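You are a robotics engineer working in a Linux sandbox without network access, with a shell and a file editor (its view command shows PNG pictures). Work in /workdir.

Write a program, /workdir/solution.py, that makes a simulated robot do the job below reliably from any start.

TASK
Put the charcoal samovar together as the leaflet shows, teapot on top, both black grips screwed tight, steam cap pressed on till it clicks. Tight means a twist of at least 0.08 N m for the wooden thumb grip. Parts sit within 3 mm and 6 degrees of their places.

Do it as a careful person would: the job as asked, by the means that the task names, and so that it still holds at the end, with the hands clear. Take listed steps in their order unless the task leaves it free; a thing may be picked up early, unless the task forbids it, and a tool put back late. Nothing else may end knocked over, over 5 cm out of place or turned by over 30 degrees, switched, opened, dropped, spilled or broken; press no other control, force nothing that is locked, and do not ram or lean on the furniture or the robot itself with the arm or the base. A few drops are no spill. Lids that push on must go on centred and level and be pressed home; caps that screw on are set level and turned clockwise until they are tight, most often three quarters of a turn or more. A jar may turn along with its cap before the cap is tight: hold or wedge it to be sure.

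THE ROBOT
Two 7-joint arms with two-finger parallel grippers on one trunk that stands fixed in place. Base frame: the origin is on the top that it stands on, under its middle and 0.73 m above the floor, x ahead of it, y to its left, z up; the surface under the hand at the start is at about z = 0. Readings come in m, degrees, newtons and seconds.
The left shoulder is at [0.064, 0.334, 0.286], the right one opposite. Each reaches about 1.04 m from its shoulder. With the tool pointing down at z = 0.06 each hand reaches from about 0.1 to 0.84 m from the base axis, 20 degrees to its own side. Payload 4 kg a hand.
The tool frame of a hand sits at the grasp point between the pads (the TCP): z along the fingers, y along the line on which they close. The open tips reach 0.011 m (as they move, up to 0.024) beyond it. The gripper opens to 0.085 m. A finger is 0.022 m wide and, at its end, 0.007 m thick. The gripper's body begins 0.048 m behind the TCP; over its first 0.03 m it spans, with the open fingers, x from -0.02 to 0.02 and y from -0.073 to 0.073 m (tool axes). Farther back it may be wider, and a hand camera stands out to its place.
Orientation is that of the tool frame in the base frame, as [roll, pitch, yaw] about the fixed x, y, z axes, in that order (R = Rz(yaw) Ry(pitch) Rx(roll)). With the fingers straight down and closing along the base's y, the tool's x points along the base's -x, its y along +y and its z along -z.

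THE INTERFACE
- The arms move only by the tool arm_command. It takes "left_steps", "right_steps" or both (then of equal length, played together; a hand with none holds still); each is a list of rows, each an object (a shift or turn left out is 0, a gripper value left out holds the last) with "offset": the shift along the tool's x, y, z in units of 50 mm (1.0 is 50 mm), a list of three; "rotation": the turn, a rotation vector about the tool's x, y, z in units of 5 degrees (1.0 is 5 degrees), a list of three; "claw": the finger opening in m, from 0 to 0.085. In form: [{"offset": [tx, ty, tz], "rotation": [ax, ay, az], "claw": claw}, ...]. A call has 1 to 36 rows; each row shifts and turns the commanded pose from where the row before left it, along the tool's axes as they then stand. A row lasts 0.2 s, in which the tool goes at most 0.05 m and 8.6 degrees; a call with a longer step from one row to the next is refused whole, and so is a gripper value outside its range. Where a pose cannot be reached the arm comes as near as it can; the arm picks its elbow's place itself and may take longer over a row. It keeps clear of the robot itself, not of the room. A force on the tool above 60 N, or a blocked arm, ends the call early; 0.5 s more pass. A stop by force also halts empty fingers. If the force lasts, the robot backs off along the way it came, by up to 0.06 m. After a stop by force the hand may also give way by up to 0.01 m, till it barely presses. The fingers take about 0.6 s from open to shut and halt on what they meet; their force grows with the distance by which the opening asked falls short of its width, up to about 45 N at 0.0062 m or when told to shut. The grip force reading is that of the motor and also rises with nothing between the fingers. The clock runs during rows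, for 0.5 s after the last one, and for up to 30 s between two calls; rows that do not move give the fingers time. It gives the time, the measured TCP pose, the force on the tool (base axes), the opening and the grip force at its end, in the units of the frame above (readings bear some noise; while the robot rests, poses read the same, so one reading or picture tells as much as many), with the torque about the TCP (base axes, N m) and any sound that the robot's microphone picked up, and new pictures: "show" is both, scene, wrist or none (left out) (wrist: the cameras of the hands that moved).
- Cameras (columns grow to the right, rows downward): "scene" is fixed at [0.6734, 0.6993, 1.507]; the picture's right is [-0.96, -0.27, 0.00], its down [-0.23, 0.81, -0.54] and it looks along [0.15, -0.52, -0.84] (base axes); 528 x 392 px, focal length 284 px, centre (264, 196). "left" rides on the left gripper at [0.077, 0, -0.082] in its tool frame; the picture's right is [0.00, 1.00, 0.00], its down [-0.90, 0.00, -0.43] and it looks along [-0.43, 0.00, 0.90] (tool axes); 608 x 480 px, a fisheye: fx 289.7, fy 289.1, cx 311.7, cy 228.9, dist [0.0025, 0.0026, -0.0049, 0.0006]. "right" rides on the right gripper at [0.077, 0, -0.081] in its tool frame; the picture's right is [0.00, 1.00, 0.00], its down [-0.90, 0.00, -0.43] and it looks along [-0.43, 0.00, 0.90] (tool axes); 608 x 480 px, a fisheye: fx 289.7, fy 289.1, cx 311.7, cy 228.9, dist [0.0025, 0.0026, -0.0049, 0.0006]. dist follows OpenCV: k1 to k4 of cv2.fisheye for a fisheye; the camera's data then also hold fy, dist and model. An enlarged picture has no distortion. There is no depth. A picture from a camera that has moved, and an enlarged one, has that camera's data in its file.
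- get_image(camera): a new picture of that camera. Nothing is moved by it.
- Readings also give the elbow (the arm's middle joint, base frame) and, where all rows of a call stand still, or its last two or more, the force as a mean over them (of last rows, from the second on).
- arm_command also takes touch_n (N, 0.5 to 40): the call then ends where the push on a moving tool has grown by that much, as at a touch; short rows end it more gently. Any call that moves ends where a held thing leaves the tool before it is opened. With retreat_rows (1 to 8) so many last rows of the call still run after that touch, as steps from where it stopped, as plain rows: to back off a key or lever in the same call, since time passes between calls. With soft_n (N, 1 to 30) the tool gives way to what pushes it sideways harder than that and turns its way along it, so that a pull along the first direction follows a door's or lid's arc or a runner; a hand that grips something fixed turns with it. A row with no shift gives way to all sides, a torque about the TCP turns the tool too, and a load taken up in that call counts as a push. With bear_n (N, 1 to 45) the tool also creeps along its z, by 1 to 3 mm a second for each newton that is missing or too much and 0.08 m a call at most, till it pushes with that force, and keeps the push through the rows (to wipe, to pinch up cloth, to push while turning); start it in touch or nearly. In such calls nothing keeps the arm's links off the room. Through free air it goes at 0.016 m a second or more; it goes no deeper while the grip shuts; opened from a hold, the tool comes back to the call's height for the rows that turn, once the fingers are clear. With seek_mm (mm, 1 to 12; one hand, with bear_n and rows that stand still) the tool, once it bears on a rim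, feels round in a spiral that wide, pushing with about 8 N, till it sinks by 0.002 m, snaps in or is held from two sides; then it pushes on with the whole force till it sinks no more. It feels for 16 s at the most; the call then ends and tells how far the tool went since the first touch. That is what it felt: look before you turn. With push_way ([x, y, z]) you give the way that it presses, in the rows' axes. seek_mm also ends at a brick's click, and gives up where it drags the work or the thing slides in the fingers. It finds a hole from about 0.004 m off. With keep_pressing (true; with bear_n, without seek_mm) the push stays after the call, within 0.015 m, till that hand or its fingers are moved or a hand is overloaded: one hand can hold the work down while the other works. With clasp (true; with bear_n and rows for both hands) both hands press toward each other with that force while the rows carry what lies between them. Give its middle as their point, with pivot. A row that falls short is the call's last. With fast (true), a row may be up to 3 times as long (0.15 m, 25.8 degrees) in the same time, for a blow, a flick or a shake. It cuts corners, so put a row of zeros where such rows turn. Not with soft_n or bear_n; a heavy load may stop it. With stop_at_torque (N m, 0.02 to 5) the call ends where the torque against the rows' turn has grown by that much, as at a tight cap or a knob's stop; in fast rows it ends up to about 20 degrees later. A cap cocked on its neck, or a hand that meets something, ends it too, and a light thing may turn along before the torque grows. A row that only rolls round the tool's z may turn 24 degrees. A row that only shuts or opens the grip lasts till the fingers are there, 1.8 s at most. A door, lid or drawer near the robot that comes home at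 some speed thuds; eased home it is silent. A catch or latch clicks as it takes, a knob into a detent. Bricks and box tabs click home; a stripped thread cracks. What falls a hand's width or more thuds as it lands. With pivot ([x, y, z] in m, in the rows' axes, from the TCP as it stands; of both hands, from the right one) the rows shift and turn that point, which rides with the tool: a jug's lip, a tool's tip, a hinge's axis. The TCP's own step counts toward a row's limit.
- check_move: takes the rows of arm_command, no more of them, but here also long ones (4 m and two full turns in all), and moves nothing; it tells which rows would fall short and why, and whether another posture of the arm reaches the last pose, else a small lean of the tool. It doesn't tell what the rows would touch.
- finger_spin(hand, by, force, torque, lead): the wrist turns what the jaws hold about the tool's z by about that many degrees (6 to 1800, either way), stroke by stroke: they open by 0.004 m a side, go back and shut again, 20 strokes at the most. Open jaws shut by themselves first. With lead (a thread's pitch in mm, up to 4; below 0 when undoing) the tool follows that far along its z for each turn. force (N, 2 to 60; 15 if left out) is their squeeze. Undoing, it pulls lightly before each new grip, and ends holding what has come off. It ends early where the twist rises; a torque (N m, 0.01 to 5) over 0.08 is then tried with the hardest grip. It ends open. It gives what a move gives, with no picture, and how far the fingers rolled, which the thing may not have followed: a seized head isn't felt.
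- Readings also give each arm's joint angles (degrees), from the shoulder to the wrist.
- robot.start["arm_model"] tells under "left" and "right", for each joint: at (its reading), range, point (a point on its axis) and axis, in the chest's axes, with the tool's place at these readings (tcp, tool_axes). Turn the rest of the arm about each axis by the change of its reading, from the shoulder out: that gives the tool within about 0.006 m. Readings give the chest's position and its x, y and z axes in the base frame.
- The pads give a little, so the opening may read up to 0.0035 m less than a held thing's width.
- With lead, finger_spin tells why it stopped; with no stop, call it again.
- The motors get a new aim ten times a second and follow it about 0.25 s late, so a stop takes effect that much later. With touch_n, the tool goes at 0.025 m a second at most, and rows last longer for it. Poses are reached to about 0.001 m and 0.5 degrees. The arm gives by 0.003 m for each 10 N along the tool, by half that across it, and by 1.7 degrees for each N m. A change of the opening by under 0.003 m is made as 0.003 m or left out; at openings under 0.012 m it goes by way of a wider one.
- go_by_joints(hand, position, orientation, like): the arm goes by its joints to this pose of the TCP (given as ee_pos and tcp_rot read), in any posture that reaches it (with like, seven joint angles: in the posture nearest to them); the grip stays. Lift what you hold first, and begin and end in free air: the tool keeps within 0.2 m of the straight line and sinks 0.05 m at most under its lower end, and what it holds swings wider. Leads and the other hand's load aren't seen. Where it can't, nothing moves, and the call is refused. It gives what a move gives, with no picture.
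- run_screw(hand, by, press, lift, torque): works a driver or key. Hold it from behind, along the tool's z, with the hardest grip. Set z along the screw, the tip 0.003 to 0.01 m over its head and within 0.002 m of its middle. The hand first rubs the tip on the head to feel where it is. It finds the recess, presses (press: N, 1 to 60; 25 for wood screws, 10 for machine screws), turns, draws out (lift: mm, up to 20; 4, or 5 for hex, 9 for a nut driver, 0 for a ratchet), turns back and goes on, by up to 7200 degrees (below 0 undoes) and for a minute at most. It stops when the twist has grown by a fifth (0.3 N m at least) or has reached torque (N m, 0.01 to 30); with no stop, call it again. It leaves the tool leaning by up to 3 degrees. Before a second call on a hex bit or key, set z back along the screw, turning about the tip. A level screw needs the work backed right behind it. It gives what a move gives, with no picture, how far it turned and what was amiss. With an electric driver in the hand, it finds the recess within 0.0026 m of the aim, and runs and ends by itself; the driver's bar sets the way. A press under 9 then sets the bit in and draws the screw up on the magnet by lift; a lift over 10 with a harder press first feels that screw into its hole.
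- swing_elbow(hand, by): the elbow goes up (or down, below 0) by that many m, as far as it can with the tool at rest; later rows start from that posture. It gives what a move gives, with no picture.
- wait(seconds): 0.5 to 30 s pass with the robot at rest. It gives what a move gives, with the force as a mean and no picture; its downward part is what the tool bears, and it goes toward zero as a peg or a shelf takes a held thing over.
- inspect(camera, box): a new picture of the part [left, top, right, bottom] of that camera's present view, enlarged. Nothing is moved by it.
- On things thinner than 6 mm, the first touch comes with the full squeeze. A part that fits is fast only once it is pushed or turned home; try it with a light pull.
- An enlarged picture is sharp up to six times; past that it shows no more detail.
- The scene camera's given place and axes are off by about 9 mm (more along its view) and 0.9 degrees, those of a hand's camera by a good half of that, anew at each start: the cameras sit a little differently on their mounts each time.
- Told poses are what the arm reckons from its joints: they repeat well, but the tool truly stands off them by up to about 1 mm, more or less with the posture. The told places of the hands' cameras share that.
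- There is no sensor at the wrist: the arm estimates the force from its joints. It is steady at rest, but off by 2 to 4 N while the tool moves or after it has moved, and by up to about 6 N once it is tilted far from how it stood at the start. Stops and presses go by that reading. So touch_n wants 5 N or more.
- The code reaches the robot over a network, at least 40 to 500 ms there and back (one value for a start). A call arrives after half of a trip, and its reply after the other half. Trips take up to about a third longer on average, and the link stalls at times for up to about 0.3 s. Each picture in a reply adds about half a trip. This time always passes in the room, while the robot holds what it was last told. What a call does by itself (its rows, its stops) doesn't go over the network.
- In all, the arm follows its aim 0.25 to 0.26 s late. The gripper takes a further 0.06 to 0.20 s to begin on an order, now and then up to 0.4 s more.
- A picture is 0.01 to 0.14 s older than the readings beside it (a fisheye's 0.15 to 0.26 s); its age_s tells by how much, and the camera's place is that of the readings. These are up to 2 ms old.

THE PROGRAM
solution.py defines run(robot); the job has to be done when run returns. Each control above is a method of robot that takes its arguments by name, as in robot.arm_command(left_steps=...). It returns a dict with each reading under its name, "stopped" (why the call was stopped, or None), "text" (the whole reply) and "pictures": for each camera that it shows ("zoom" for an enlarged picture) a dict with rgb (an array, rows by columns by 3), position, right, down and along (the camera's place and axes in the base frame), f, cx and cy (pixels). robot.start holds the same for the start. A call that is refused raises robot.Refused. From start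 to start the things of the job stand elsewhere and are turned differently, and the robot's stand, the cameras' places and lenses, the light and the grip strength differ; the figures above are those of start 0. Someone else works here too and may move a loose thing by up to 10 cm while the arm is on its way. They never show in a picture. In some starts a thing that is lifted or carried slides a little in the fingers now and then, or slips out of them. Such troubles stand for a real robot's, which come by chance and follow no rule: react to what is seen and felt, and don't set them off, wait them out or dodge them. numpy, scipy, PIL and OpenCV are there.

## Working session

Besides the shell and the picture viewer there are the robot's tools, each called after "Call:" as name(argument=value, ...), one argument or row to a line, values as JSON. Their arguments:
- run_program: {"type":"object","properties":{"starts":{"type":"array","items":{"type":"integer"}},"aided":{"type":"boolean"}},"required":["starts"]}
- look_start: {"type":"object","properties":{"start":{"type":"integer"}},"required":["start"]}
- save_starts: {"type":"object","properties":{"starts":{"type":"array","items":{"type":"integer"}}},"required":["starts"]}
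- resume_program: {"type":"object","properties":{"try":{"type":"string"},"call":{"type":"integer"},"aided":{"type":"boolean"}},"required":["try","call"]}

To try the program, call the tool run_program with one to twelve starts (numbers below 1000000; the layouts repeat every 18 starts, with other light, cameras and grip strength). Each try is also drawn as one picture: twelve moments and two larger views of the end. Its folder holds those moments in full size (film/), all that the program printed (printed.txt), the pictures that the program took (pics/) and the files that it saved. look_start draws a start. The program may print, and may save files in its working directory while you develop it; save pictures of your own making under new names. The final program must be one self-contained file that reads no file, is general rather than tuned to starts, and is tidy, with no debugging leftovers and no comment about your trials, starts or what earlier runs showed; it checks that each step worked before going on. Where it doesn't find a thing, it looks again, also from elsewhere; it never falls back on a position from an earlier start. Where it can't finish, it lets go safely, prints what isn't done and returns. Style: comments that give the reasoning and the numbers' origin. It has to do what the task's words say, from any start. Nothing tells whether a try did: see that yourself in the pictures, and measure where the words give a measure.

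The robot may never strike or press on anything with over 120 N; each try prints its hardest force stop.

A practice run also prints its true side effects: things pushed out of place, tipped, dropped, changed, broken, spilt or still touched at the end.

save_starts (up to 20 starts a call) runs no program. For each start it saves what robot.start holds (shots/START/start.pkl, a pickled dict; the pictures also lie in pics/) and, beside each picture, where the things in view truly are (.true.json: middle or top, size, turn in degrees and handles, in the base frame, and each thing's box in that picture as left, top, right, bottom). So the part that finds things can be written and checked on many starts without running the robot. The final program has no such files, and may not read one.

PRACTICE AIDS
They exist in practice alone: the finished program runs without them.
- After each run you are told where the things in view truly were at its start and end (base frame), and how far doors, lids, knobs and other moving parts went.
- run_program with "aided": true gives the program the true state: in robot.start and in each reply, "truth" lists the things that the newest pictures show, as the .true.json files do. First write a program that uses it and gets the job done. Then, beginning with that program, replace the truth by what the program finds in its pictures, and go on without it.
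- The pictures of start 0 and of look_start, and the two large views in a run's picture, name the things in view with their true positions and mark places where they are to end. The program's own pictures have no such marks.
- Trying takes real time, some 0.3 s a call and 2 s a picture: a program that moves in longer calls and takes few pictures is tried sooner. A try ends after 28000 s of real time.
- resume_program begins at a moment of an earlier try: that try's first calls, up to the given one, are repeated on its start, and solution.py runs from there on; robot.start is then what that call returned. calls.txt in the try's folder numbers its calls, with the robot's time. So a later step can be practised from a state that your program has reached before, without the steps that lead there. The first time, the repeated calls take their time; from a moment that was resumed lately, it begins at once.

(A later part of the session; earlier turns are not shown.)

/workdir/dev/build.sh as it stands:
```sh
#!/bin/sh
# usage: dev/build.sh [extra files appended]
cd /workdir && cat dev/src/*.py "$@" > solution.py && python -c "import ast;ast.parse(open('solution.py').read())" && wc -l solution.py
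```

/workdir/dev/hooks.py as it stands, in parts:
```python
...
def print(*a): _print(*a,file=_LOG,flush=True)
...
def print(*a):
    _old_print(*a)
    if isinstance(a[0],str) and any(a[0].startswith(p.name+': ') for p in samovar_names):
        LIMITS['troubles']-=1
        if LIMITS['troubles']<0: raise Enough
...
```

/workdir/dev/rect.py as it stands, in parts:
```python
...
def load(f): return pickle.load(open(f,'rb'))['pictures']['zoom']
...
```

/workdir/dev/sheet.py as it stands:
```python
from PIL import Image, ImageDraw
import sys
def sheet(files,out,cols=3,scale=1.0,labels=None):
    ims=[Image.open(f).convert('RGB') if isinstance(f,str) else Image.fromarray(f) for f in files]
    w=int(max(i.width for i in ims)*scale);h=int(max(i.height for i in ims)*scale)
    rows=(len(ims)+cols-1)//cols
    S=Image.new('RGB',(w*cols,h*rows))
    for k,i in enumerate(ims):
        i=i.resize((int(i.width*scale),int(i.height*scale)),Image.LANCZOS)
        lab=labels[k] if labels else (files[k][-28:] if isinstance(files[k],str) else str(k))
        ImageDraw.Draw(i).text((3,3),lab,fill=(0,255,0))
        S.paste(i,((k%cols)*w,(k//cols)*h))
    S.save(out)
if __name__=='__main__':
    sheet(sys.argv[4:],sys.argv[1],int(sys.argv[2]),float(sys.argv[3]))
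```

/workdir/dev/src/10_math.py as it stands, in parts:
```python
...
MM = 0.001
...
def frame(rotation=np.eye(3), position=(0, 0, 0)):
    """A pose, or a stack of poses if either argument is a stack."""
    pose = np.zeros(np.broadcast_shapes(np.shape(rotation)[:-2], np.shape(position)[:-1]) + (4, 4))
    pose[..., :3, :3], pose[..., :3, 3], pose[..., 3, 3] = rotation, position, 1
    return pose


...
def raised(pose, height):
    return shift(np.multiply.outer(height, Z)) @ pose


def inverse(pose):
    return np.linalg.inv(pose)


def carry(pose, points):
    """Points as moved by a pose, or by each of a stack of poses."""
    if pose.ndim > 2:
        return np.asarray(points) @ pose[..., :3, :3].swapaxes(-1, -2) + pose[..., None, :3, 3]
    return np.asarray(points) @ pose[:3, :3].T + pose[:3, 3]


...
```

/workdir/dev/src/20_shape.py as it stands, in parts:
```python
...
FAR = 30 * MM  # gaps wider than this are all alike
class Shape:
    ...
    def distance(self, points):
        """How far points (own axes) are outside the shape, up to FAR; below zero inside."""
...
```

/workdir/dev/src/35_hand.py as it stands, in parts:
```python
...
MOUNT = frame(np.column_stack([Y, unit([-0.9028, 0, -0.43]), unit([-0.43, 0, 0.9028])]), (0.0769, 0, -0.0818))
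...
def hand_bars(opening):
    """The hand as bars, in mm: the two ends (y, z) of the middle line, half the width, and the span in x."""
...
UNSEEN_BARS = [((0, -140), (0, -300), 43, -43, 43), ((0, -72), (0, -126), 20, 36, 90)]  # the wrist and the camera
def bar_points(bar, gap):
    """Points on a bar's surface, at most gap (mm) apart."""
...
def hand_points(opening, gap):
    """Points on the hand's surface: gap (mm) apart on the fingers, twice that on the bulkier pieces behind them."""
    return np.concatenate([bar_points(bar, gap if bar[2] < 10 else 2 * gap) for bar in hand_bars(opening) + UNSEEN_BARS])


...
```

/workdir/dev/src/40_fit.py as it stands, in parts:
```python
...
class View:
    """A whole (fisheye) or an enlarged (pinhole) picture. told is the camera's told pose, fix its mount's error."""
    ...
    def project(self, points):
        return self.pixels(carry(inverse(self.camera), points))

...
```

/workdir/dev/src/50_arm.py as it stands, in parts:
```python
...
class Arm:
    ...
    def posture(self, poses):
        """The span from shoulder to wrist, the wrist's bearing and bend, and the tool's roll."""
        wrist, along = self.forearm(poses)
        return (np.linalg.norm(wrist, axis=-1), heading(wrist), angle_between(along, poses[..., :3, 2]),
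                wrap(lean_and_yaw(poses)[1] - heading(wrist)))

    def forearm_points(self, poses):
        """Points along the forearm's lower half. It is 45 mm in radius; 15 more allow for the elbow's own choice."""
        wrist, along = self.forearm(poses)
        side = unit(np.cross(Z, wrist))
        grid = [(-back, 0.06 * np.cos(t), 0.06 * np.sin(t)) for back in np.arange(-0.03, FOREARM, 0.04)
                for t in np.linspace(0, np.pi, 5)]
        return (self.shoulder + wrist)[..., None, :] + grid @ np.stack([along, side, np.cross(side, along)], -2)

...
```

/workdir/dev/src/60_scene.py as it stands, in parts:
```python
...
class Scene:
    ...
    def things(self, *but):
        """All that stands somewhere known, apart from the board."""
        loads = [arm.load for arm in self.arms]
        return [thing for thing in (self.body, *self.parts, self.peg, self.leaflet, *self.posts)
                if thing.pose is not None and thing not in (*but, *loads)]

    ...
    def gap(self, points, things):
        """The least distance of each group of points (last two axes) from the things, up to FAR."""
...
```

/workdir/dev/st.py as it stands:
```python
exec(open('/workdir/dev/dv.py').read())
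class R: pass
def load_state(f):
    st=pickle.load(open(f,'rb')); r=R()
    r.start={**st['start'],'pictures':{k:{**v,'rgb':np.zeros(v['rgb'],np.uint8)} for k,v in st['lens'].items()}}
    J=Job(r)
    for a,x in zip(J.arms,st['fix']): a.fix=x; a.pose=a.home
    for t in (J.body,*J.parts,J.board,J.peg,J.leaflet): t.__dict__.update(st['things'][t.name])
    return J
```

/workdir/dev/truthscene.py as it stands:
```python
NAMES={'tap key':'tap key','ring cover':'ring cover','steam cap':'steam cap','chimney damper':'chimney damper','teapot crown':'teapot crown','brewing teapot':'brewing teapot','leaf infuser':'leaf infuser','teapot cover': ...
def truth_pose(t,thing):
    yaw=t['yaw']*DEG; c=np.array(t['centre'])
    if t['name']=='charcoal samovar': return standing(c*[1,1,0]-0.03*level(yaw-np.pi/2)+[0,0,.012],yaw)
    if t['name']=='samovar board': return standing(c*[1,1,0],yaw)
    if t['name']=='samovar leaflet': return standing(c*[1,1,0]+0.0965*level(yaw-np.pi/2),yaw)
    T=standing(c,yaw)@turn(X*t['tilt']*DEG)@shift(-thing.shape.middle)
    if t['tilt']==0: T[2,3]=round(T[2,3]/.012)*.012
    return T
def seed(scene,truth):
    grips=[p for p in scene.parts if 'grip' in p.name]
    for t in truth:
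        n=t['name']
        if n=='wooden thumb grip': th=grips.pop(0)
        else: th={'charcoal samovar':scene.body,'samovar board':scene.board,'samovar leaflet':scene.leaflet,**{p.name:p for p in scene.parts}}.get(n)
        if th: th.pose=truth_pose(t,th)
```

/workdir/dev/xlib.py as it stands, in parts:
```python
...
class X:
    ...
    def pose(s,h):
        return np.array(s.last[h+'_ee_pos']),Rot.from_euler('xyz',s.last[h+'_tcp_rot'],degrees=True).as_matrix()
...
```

View /workdir/viz/a.png

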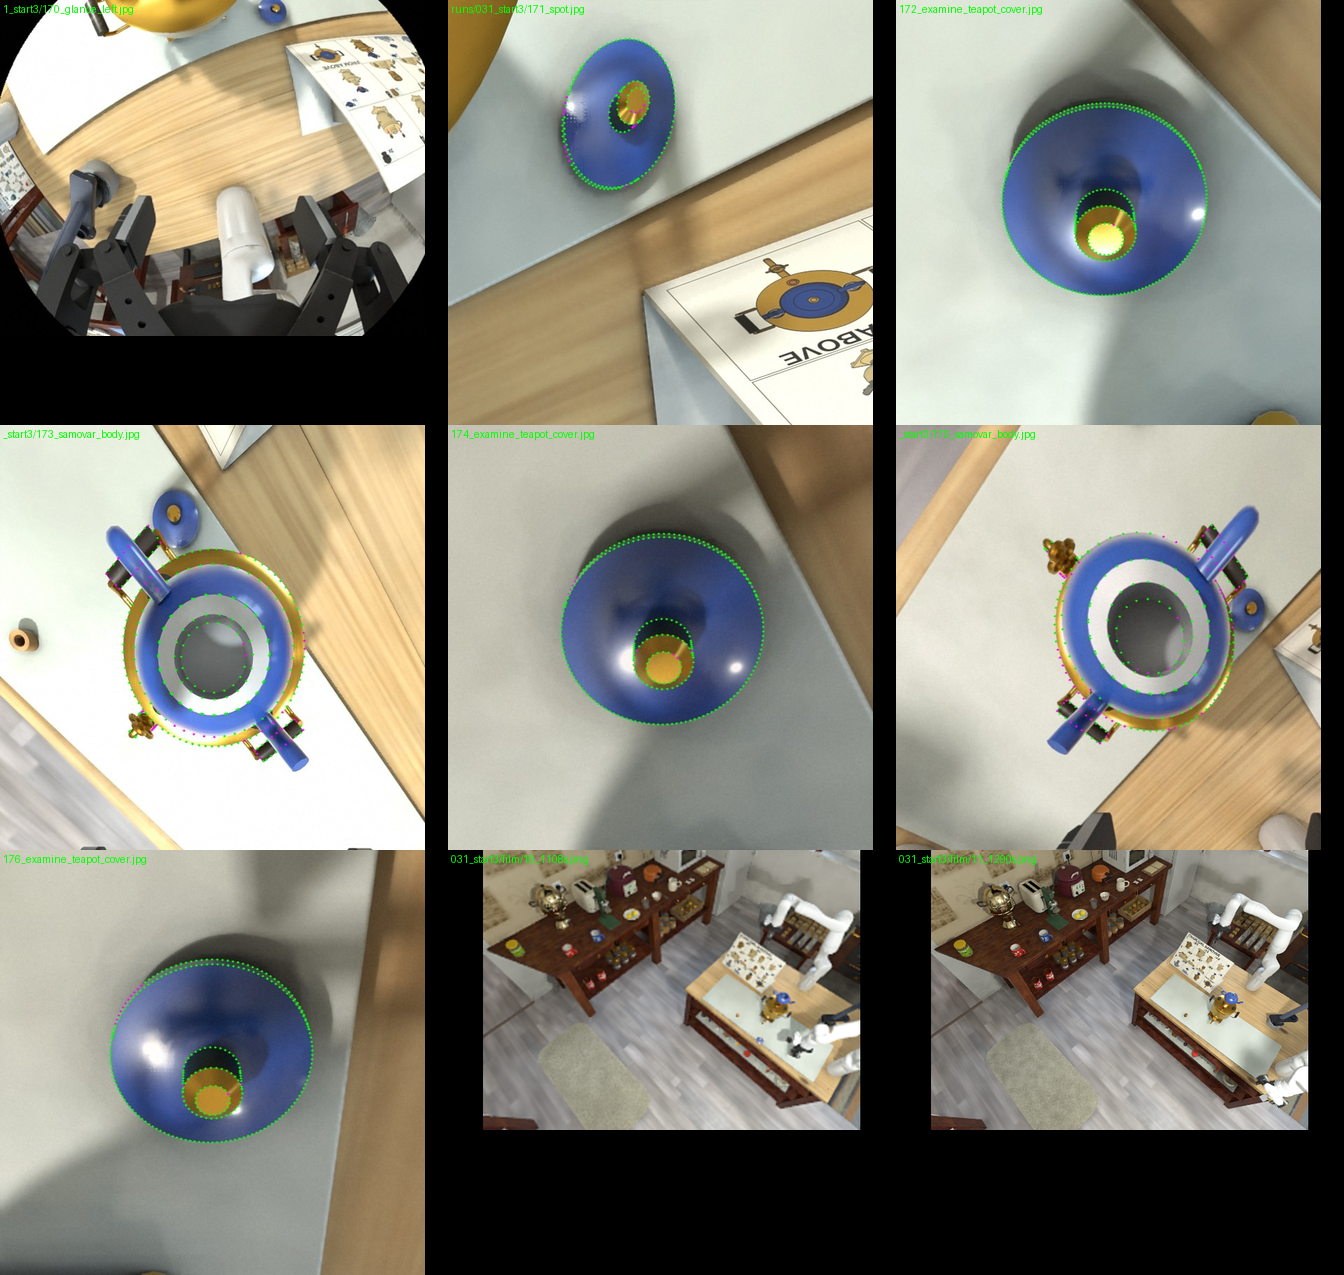

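```bash
cd /workdir; export OMP_NUM_THREADS=1; ls runs/031_start3/state* | tail -6; cat dev/dv.py | head -30; cat > /tmp/a.py <<'E'
exec(open('/workdir/dev/st.py').read())
import glob
for n,s in ((172,583),(174,598),(176,611)):
    J=load_state(glob.glob(f'/workdir/runs/031_start3/state_{s}*')[0])
    d=pickle.load(open(glob.glob(f'/workdir/runs/031_start3/{n}_*.pkl')[0],'rb'))
    tool=d['told']@inverse(MOUNT); lid=J.parts[-1]; lid.pose=d['pose']
    print(n,'tool',tool[:3,3],'x',tool[:3,0],'lid in body',carry(inverse(J.body.pose),lid.pose[:3,3])*1e3,'in leaflet',carry(inverse(J.leaflet.pose),lid.pose[:3,3])*1e3)
    for h in (0,-34,-60):
        t=raised(tool,h*MM); P=hand_points(0.028,6)
        for th in J.things(lid):
            g=th.shape.distance(carry(inverse(th.pose)@t,P))
            if g.min()<FAR: print('  ',h,th.name,round(g.min()*1e3,1),P[g.argmin()]*1e3)
        for a in J.arms: print('   forearm',a.side,J.gap(a.forearm_points(t),J.things(lid)),np.round(a.posture(t),2))
E
python /tmp/a.py
```

```text
runs/031_start3/state_566_leaf_infuser.pkl
runs/031_start3/state_566_teapot_cover.pkl
runs/031_start3/state_583_teapot_cover.pkl
runs/031_start3/state_598_teapot_cover.pkl
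runs/031_start3/state_611_teapot_cover.pkl
runs/031_start3/state_634_teapot_cover.pkl
import pickle,sys,glob,json,time,os
sys.path.insert(0,'/workdir/dev')
from sheet import sheet
for _f in sorted(glob.glob('/workdir/dev/src/*.py')): exec(compile(open(_f).read(),_f,'exec'))
np.set_printoptions(precision=4, suppress=True, linewidth=200)
def loadpic(f): return pickle.load(open(f,'rb'))['pictures']['zoom']
def draw(view,shape,pose,im=None,sp=5,col=None):
    im=view.rgb.copy() if im is None else im
    p,px,ac,l,o=view.outline(shape,inverse(view.camera)@pose,sp)
    if len(p):
        s,off=view.crossings(px,ac,3); g=(s*np.exp(-.5*off**2)).max(1)
        for q,k in zip(px,g): cv2.circle(im,(int(q[0]*8),int(q[1]*8)),8,col or ((0,255,0) if k>.4 else (255,0,255)),-1,cv2.LINE_AA,3)
    return im
def pp(T): return '%s ax %s yaw %.1f'%(np.round(T[:3,3]*1e3,2),np.round(T[:3,2],3),heading(T[:3,0])/DEG)
def tri(obs):
    A=np.zeros((3,3));b=np.zeros(3)
    for v,u in obs:
        d=unit(v.camera[:3,:3]@np.r_[(np.array(u)-v.centre)/v.f,1]); M=np.eye(3)-np.outer(d,d); A+=M; b+=M@v.camera[:3,3]
    return np.linalg.solve(A,b)
def loadview(f):
    d=pickle.load(open(f,'rb')); T=d['told']
    v=View(dict(rgb=cv2.imdecode(d['png'],1),right=T[:3,0],down=T[:3,1],along=T[:3,2],position=T[:3,3],f=d['f'],cx=d['centre'][0]+.5,cy=d['centre'][1]+.5))
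    v.dist=d.get('dist'); v.scale=d.get('scale',v.scale); v.camera=d['camera']; v.free=cv2.imdecode(d['free'],0); v.d=d; v.name=os.path.basename(f)[:-4]
    return v
def LV(run,n): return loadview(glob.glob('/workdir/runs/%03d_*/%03d_*.pkl'%(run,n))[0])
def fishview(pic,fix=np.eye(4)):
    v=View(pic,fix); hide_hand(v,OPEN); return v
def truth(n): return json.load(open('/workdir/shots/%d/pics/000_scene.true.json'%(n%18)))['things']
exec(open('/workdir/dev/truthscene.py').read())
172 tool [ 0.4636 -0.2077  0.1143] x [ 0.0224 -0.9997  0.0011] lid in body [-135.8578   62.0665    0.0175] in leaflet [218.9915 -70.2655  12.0175]
   0 samovar body 27.6 [-19.       9.905  -46.2138]
   forearm left 0.03 [ 0.69 -0.93  1.37 -0.62]
   forearm right 0.03 [ 0.45  0.3   0.77 -1.85]
   -34 samovar body 10.1 [-36.       5.7143 -78.    ]
   -34 ring cover 28.6 [-36.      40.     -98.6667]
   forearm left 0.03 [ 0.69 -0.93  1.29 -0.62]
   forearm right 0.03 [ 0.44  0.3   0.67 -1.85]
   -60 samovar body 10.0 [-36.       5.7143 -98.6667]
   -60 ring cover 25.7 [ -43.   43. -140.]
   forearm left 0.03 [ 0.68 -0.93  1.24 -0.62]
   forearm right 0.03 [ 0.43  0.3   0.6  -1.85]
174 tool [ 0.4642 -0.2084  0.1148] x [ 0.2818 -0.9595 -0.0031] lid in body [-134.5212   61.9682    0.0175] in leaflet [219.7306 -70.1583  12.0175]
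   0 samovar body 25.1 [-19.     -11.2883 -35.2437]
   forearm left 0.03 [ 0.69 -0.93  1.38 -0.36]
   forearm right 0.03 [ 0.45  0.3   0.77 -1.58]
   -34 samovar body 8.8 [-36.     -17.1429 -78.    ]
   forearm left 0.03 [ 0.69 -0.93  1.3  -0.36]
   forearm right 0.03 [ 0.44  0.3   0.67 -1.58]
   -60 samovar body 9.1 [-36.     -17.1429 -98.6667]
   forearm left 0.03 [ 0.68 -0.93  1.25 -0.36]
   forearm right 0.03 [ 0.44  0.3   0.6  -1.58]
176 tool [ 0.4671 -0.2109  0.1145] x [ 0.7122 -0.6803 -0.1729] lid in body [-136.0211   61.479     0.0175] in leaflet [219.9435 -70.1589  12.0175]
   0 samovar body 22.3 [-19.     -27.945  -15.0549]
   forearm left 0.016234563166685367 [ 0.75 -0.92  1.92  0.15]
   forearm right 0.03 [ 0.48  0.19  0.92 -0.95]
   -34 samovar body 14.2 [-36. -40. -78.]
   forearm left 0.0027705470237027567 [ 0.74 -0.92  1.88  0.15]
   forearm right 0.03 [ 0.47  0.19  0.83 -0.95]
   -60 samovar body 16.3 [-36. -40. -78.]
   forearm left 0.003734815498705343 [ 0.74 -0.92  1.84  0.15]
   forearm right 0.03 [ 0.46  0.19  0.76 -0.95]
```

```bash
cd /workdir; export OMP_NUM_THREADS=1; ls runs/006_start11/ | grep pkl | tr '\n' ' '; cat > /tmp/a.py <<'E'
exec(open('/workdir/dev/dv.py').read())
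for f in sorted(glob.glob('/workdir/runs/006_start11/g*.pkl'))[:3]:
    d=pickle.load(open(f,'rb')); print(f,[k for k in d], list(d.get('pictures',{})))
E
python /tmp/a.py
```

```text
g0_20.pkl g0_50.pkl g0_85.pkl g90_20.pkl g90_50.pkl g90_85.pkl gw0.pkl gw90.pkl own_cap.pkl own_cover.pkl own_crown.pkl own_damper.pkl own_grip.pkl own_inf.pkl own_key.pkl s0_cap.pkl s0_cover.pkl s0_crown.pkl s0_damper.pkl s0_grip.pkl s0_inf.pkl s0_key.pkl s1_cap.pkl s1_cover.pkl s1_crown.pkl s1_damper.pkl s1_grip.pkl s1_inf.pkl s1_key.pkl /workdir/runs/006_start11/g0_20.pkl ['stopped', 'text', '2.76 times; it has an f, cx and cy of its own', 'truth', 'pictures', 'state'] ['zoom']
/workdir/runs/006_start11/g0_50.pkl ['stopped', 'text', '2.76 times; it has an f, cx and cy of its own', 'truth', 'pictures', 'state'] ['zoom']
/workdir/runs/006_start11/g0_85.pkl ['stopped', 'text', '2.76 times; it has an f, cx and cy of its own', 'truth', 'pictures', 'state'] ['zoom']
```

```bash
cd /workdir; export OMP_NUM_THREADS=1; cat > /tmp/a.py <<'E'
exec(open('/workdir/dev/dv.py').read())
ims=[]
for n in ('g0_50','g90_50','gw0','gw90'):
    d=pickle.load(open(f'/workdir/runs/006_start11/{n}.pkl','rb')); print(n,list(d),list(d['pictures']))
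    pic=list(d['pictures'].values())[0]; v=View(pic); st=d.get('state',d)
    im=v.rgb.copy()
    for side in ('left','right'):
        T=frame(Rotation.from_euler('xyz',st[side+'_tcp_rot'],degrees=True).as_matrix(),st[side+'_ee_pos'])
        if np.linalg.norm(carry(T@MOUNT,[0,0,0])-v.camera[:3,3])<0.02: continue
        print(side,st[side+'_opening'],carry(inverse(T),v.camera[:3,3]))
        for bar in hand_bars(st[side+'_opening'])[-2:]+UNSEEN_BARS:
            px=v.project(carry(T,bar_points(bar,30)))
            cv2.polylines(im,[cv2.convexHull(px.round().astype(np.int32))],True,(0,255,0),1)
    ims.append(im)
sheet(ims,'/workdir/viz/a.png',2,1.0)
E
python /tmp/a.py
```

```text
g0_50 ['stopped', 'text', '2.76 times; it has an f, cx and cy of its own', 'truth', 'pictures', 'state'] ['zoom']
right 0.0504 [0.0011 0.2195 0.0005]
g90_50 ['stopped', 'text', '2.76 times; it has an f, cx and cy of its own', 'truth', 'pictures', 'state'] ['zoom']
right 0.0499 [-0.219  -0.0008 -0.0008]
gw0 ['stopped', 'text', '0.99 times; it has an f, cx and cy of its own', 'truth', 'pictures', 'state'] ['zoom']
right 0.0203 [0.0011 0.2195 0.0004]
gw90 ['stopped', 'text', '0.99 times; it has an f, cx and cy of its own', 'truth', 'pictures', 'state'] ['zoom']
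right 0.02 [-0.2189 -0.001  -0.0008]
```

View /workdir/viz/a.png

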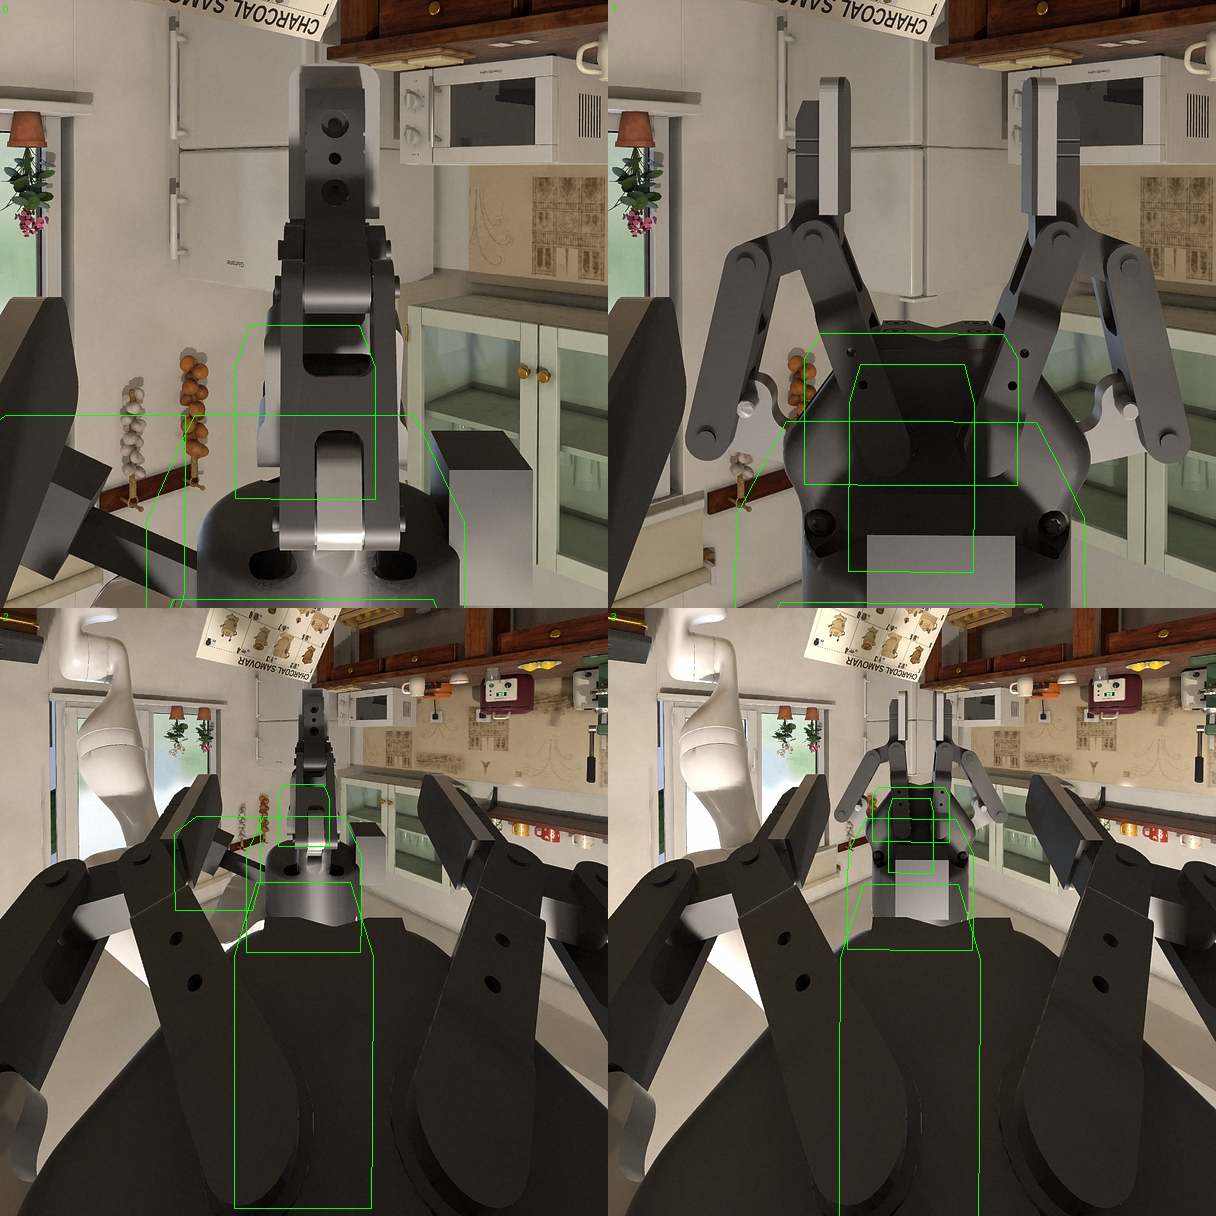

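```bash
cd /workdir; grep -n " 4[012][0-9]\.[0-9] s" runs/031_start8/calls.txt; cat > /tmp/probe.py <<'E'
def run(robot):
    s=robot.start
    for k in s:
        if k.startswith('right') : print(k,s[k])
    print(s.get('text','')[:600])
E
cp /tmp/probe.py solution.py; python - <<'E'
import pickle
st=pickle.load(open(sorted(__import__('glob').glob('/workdir/runs/031_start8/state_*'))[-1],'rb'))
import pprint; pprint.pprint(st['start']['arm_model']['right'],width=200)
print({k:(None if v['pose'] is None else v['pose'][:3,3].round(3)) for k,v in st['things'].items()})
E
```

```text
211:211 400.2 s arm_command
212:212 401.5 s arm_command
213:213 401.6 s inspect
214:214 404.6 s check_move
215:215 407.1 s arm_command
216:216 407.2 s inspect
217:217 410.5 s arm_command
218:218 414.5 s arm_command
219:219 415.8 s arm_command
220:220 418.2 s arm_command
221:221 418.3 s inspect
222:222 419.4 s check_move
223:223 423.7 s arm_command
224:224 423.9 s inspect
225:225 428.6 s arm_command
{'at': [-40.03, 4.27, 11.54, 83.96, -0.86, 91.82, -128.5],
 'axis': [[0.0, 0.0, 1.0], [0.6432, 0.7657, 0.0], [-0.057, 0.0479, -0.9972], [0.783, 0.6219, -0.0149], [-0.622, 0.7823, -0.0324], [0.7827, 0.6223, 0.0], [-0.0004, 0.0004, 1.0]],
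 'point': [[0.06, -0.33, -0.1283], [0.0565, -0.3341, 0.0], [0.0644, -0.3491, 0.2098], [0.0814, -0.3552, 0.4195], [0.2161, -0.5143, 0.4262], [0.2821, -0.5971, 0.4296], [0.2823, -0.597, 0.2622]],
 'range': [[-175.0, 175.0], [-126.0, 126.0], [-175.0, 175.0], [2.0, 145.0], [-175.0, 175.0], [-117.0, 117.0], [-175.0, 175.0]],
 'slides': [False, False, False, False, False, False, False],
 'tcp': [0.2824, -0.5971, 0.1201],
 'tool_axes': [[-1.0, 0.0002, -0.0004], [0.0002, 1.0, -0.0004], [0.0004, -0.0004, -1.0]]}
{'samovar body': array([ 0.407, -0.089,  0.012]), 'tap key': array([0.503, 0.051, 0.025]), 'ring cover': array([ 0.597, -0.215,  0.012]), 'left thumb grip': array([ 0.694, -0.29 ,  0.012]), 'right thumb grip': array([ 0.736, -0.381,  0.012]), 'steam cap': array([ 0.629, -0.056,  0.012]), 'chimney damper': array([ 0.796, -0.335,  0.012]), 'teapot crown': array([0.434, 0.157, 0.012]), 'brewing teapot': array([0.23 , 0.012, 0.012]), 'leaf infuser': array([0.306, 0.09 , 0.012]), 'teapot cover': array([0.152, 0.168, 0.012]), 'board': array([ 0.453, -0.044,  0.   ]), 'peg': array([ 0.644, -0.095,  0.012]), 'leaflet': array([ 0.441, -0.43 ,  0.   ])}
```

Call:
resume_program(
  try="031_start8",
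  call=225,
)

```text
start 8: the program ran to its end; ended at 429 s after 0 calls; force stops 0; side effects: sv body is still touched; sv key is still touched; picture: runs/032_start8/film.png
truly, at the start (base frame, m): charcoal samovar middle [0.429, -0.067, 0.112], turned 134.0 degrees; tap key middle [0.392, -0.283, 0.008], turned 129.0 degrees; ring cover middle [0.598, -0.215, 0.025], turned -147.0 degrees; chimney damper middle [0.796, -0.335, 0.025], turned 166.0 degrees; teapot crown middle [0.434, 0.157, 0.035], turned 45.0 degrees; brewing teapot middle [0.23, 0.012, 0.045], turned 139.0 degrees; leaf infuser middle [0.306, 0.09, 0.031], turned 36.0 degrees; teapot cover middle [0.153, 0.168, 0.027], turned 59.0 degrees; wooden thumb grip middle [0.694, -0.289, 0.025], turned -100.0 degrees; wooden thumb grip middle [0.737, -0.381, 0.025], turned 127.0 degrees; steam cap middle [0.63, -0.056, 0.021], turned -123.0 degrees; samovar leaflet middle [0.365, -0.49, 0.133], turned 128.0 degrees; samovar board middle [0.454, -0.044, 0.018], turned 134.0 degrees
truly, at the end (base frame, m): charcoal samovar middle [0.429, -0.067, 0.112], turned 134.0 degrees; tap key middle [0.214, 0.281, 0.066], turned 60.0 degrees; ring cover middle [0.598, -0.215, 0.025], turned -147.0 degrees; chimney damper middle [0.796, -0.335, 0.025], turned 166.0 degrees; teapot crown middle [0.434, 0.157, 0.035], turned 45.0 degrees; brewing teapot middle [0.23, 0.012, 0.045], turned 139.0 degrees; leaf infuser middle [0.306, 0.09, 0.031], turned 36.0 degrees; teapot cover middle [0.153, 0.168, 0.027], turned 59.0 degrees; wooden thumb grip middle [0.694, -0.289, 0.025], turned -100.0 degrees; wooden thumb grip middle [0.737, -0.381, 0.025], turned 127.0 degrees; steam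 cap middle [0.63, -0.056, 0.021], turned -123.0 degrees; samovar board middle [0.454, -0.044, 0.018], turned 134.0 degrees; float chamber middle [0.274, 0.33, -0.321], turned 135.0 degrees; cream pan middle [0.389, 0.137, -0.323], turned -25.0 degrees
right_ee_pos [0.2323, 0.2704, 0.0592]
right_tcp_rot [175.2, -69.2, 154.3]
right_ft_force [1.6, -2.5, 0.7]
right_ft_torque [-0.13, -0.02, -0.08]
right_opening 0.018
right_gripper_force 33.1
right_joint angles [21.9, 98.5, -80.4, 61.5, 20.0, 62.3, 95.3]
right_elbow [0.4509, -0.184, 0.2299]
right joints allow a turn about the tool's z of [310.0, -100.0]
time: 428.6
left_ee_pos: [0.4397, 0.5139, 0.3708]
left_tcp_rot: [179.9, 0.0, 25.5]
left_ft_force: [-1.4, 1.4, 1.1]
left_ft_torque: [-0.23, -0.29, 0.13]
left_opening: 0.0851
left_gripper_force: 0.0
left_joint angles: [-13.3, 14.8, 17.6, 77.9, -4.5, 88.0, 5.0]
left_elbow: [0.1651, 0.361, 0.6921]
right_ee_pos: [0.2323, 0.2704, 0.0592]
right_tcp_rot: [175.2, -69.2, 154.3]
right_ft_force: [1.6, -2.5, 0.7]
right_ft_torque: [-0.13, -0.02, -0.08]
right_opening: 0.018
right_gripper_force: 33.1
right_joint angles: [21.9, 98.5, -80.4, 61.5, 20.0, 62.3, 95.3]
right_elbow: [0.4509, -0.184, 0.2299]
right jo
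```

```bash
cd /workdir; export OMP_NUM_THREADS=1; cat dev/ed.py; cat dev/t4.py; cat dev/t27.py; cat dev/resume.sh
```

```text
def sub(p,*pairs):
    p=p if '/' in p else 'dev/src/'+p; s=open(p).read()
    for a,b in pairs:
        if isinstance(a,tuple):
            i=s.index(a[0]); j=s.index(a[1],i) if a[1] else len(s); s=s[:i]+b+s[j:]
        else:
            assert s.count(a)==1,(p,a,s.count(a)); s=s.replace(a,b)
    open(p,'w').write(s)
exec(open('dev/dv.py').read())
class R: pass
for n in map(int,sys.argv[1:]):
    r=R(); r.start=pickle.load(open('shots/%d/start.pkl'%n,'rb')); t0=time.time()
    S=Job(r); seed(S,truth(n))
    for a in S.arms: a.pose=a.home
    if S.leaflet.pose is None: S.leaflet.pose=dict(pickle.load(open(sorted(glob.glob('runs/01[67]_start%d/*spot.pkl'%n))[0],'rb'))['things'])['leaflet']
    odd=set()
    for name,(P,_) in pickle.load(open('viz/odd.pkl','rb')).get(n,{}).items():
        th=S.peg if name=='peg' else min((p for p in S.parts if p.name[-7:]==name[-7:]),key=lambda p:apart(p.middle,P[:3,3])); th.pose=P if is_flat(P) else raised(P,-min(0,carry(P,th.shape.cloud)[:,2].min())); odd.add(th)
    print('start',n,'%.1f'%(time.time()-t0))
    def reach(arm,goal,onward=()):
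        ok=next(S.route(arm,goal),None) is not None
        if ok: arm.pose=goal
        return ok
    S.reach=reach
    for p in S.parts:
        for k in range(4*(p in odd or 'ALL' in os.environ)):
            t0=time.time()
            try: pl=S.plan(p)
            except Trouble as e: print('  ',p.name,e); break
            a=pl.arm; T=p.pose@pl.grasp; tip=carry(pl.grasp,[0,0,tip_reach(pl.width)])*1e3
            a.pose=a.home; a.opening=OPEN; r1=reach(a,raised(T,HOVER))
            a.pose=raised(T,HOVER); a.load=p; a.held=inverse(pl.grasp); a.opening=pl.width
            G=S.tool_for(a,pl.target); over=raised(G,pl.target.entry+.015); side=''
            if pl.target.is_seat:
                mouth=carry(p.seats()[0],p.entry*Z)
                try: S.stop_beside(a,over,mouth,p.shape.high[1]+4*MM); side='side %s sl %.0f'%(np.round((inverse(over)@a.pose)[:3,3]*100),angle_between((a.pose@MOUNT)[:3,3]-mouth,Z)/DEG)
                except Trouble: side='NO SIDE'
            r2=reach(a,over)
            print('   %-14s %-5s c %.2f w %.0f lean %3.0f->%3.0f tip %s %s %s routes %d%d %.1fs'%(p.name[-14:],a.side,pl.cost,pl.width*1e3,lean_of(T)/DEG,lean_of(G)/DEG,np.round(tip,0),'seat' if pl.target.is_seat else 'REST %s'%np.round(G[:2,3],2),side,r1,r2,time.time()-t0))
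            p.pose=raised(G@a.held,-pl.target.drop); a.load=None; a.pose=a.home
            if pl.target.is_seat: break
        p.pose=p.seats()[0]
# Monte Carlo of the planner chain for parts that lie anyhow
exec(open('dev/dv.py').read())
class R: pass
def rests(p):
    c=p.shape.cloud-p.shape.middle
    if p.name=='tap key': return [turn(X*a*DEG) for a in (100.5,-100.5)]
    a=np.arange(10,181); h=np.array([-carry(turn(Y*t*DEG),c)[:,2].min() for t in a]); h=np.r_[h,h[-2]]
    return [turn(Y*a[i]*DEG) for i in range(1,len(a)) if h[i]<h[i-1] and h[i]<=h[i+1] and h[i]<=h[max(0,i-8):i+9].min()]
rng=np.random.default_rng(int(sys.argv[1])); names=sys.argv[3:]
for it in range(int(sys.argv[2])):
    n=int(rng.choice([0,1,2,3,4,5,6,7,8,9,10,11,12,13,15,16,17]))
    r=R(); r.start=pickle.load(open('shots/%d/start.pkl'%n,'rb'))
    S=Job(r); seed(S,truth(n))
    for a in S.arms: a.pose=a.home
    if S.leaflet.pose is None: S.leaflet.pose=dict(pickle.load(open(sorted(glob.glob('runs/01[67]_start%d/*spot.pkl'%n))[0],'rb'))['things'])['leaflet']
    odd=pickle.load(open('viz/odd.pkl','rb')).get(n,{})
    S.peg.pose=odd['peg'][0] if 'peg' in odd else standing((*S.key.pose[:2,3],BOARD_TOP)) if S.key.pose is not None else None
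    for p in S.parts:
        if p.pose is not None and not p.large and (not names or any(k in p.name for k in names)) and p.name[:5]!='right':
            R_=rests(p); w=R_[rng.integers(len(R_))]
            while 1:
                pos=carry(S.board.pose,np.r_[rng.uniform(-1,1,2)*(BOARD_HALF-.03),0]); P=standing(pos,rng.uniform(0,7))@w@shift(-p.shape.middle)
                P=raised(P,-S.height(carry(P,p.shape.cloud)))
                if S.gap(carry(P,p.shape.cloud),S.things(p))>4*MM and apart(pos,S.body.pose[:3,3])>.075 and .15<pos[0]<.72: break
            p.pose=P; s='%2d %-14s tilt %3.0f at %s d%.0f:'%(n,p.name[-14:],angle_between(P[:3,2],Z)/DEG,np.round(pos[:2],2),apart(pos,S.body.pose[:3,3])*1e3); t0=time.time()
            for k in range(7):
                try: pl=S.plan(p)
                except Trouble as e: s+=' NO GRASP'; break
                a=pl.arm; T=p.pose@pl.grasp
                a.pose=raised(T,HOVER); a.load=p; a.opening=pl.width
                a.held=shift(rng.normal(0,.6*MM,3)*(1,.3,1))@inverse(pl.grasp)
                try: G=S.tool_for(a,pl.target)
                except Trouble: s+=' (held?)'; a.held=inverse(pl.grasp); G=S.tool_for(a,pl.target)
                s+=' %s%.0f>%.0f w%.0f c%.1f'%(a.side[0],lean_of(T)/DEG,lean_of(G)/DEG,pl.width*1e3,pl.cost)
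                a.load=None; a.pose=a.home
                if pl.target.is_seat: s+=' SEAT'; break
                P=G@a.held; tl=angle_between(P[:3,2],Z)
                if p.name=='teapot cover' and tl<85*DEG: tl=0
                if p.name!='tap key' and tl>20*DEG:
                    t=min((angle_between(w[:3,2],Z) for w in R_),key=lambda t:abs(t-tl)); m=carry(P,p.shape.middle)
                    if t<179*DEG: P=shift(m)@turn(unit(np.cross(Z,P[:3,2]))*(t-tl))@shift(-m)@P
                elif tl<=20*DEG: P=upright(P,0)
                p.pose=raised(P,-S.height(carry(P,p.shape.cloud))); s+='[%.0f]'%(angle_between(p.pose[:3,2],Z)/DEG)
            else: s+=' LOOP'
            print(s,'%.0fs'%(time.time()-t0),flush=True)
        p.pose=p.seats()[0]; p.mounted=True
#!/bin/sh
# usage: dev/resume.sh STATE.pkl extra files
S=$1; shift
python -c "import base64,sys;print('import pickle,base64\nSTATE=pickle.loads(base64.b64decode(%r))'%base64.b64encode(open('$S','rb').read()))" > /tmp/state.py
/workdir/dev/build.sh /tmp/state.py "$@"
```

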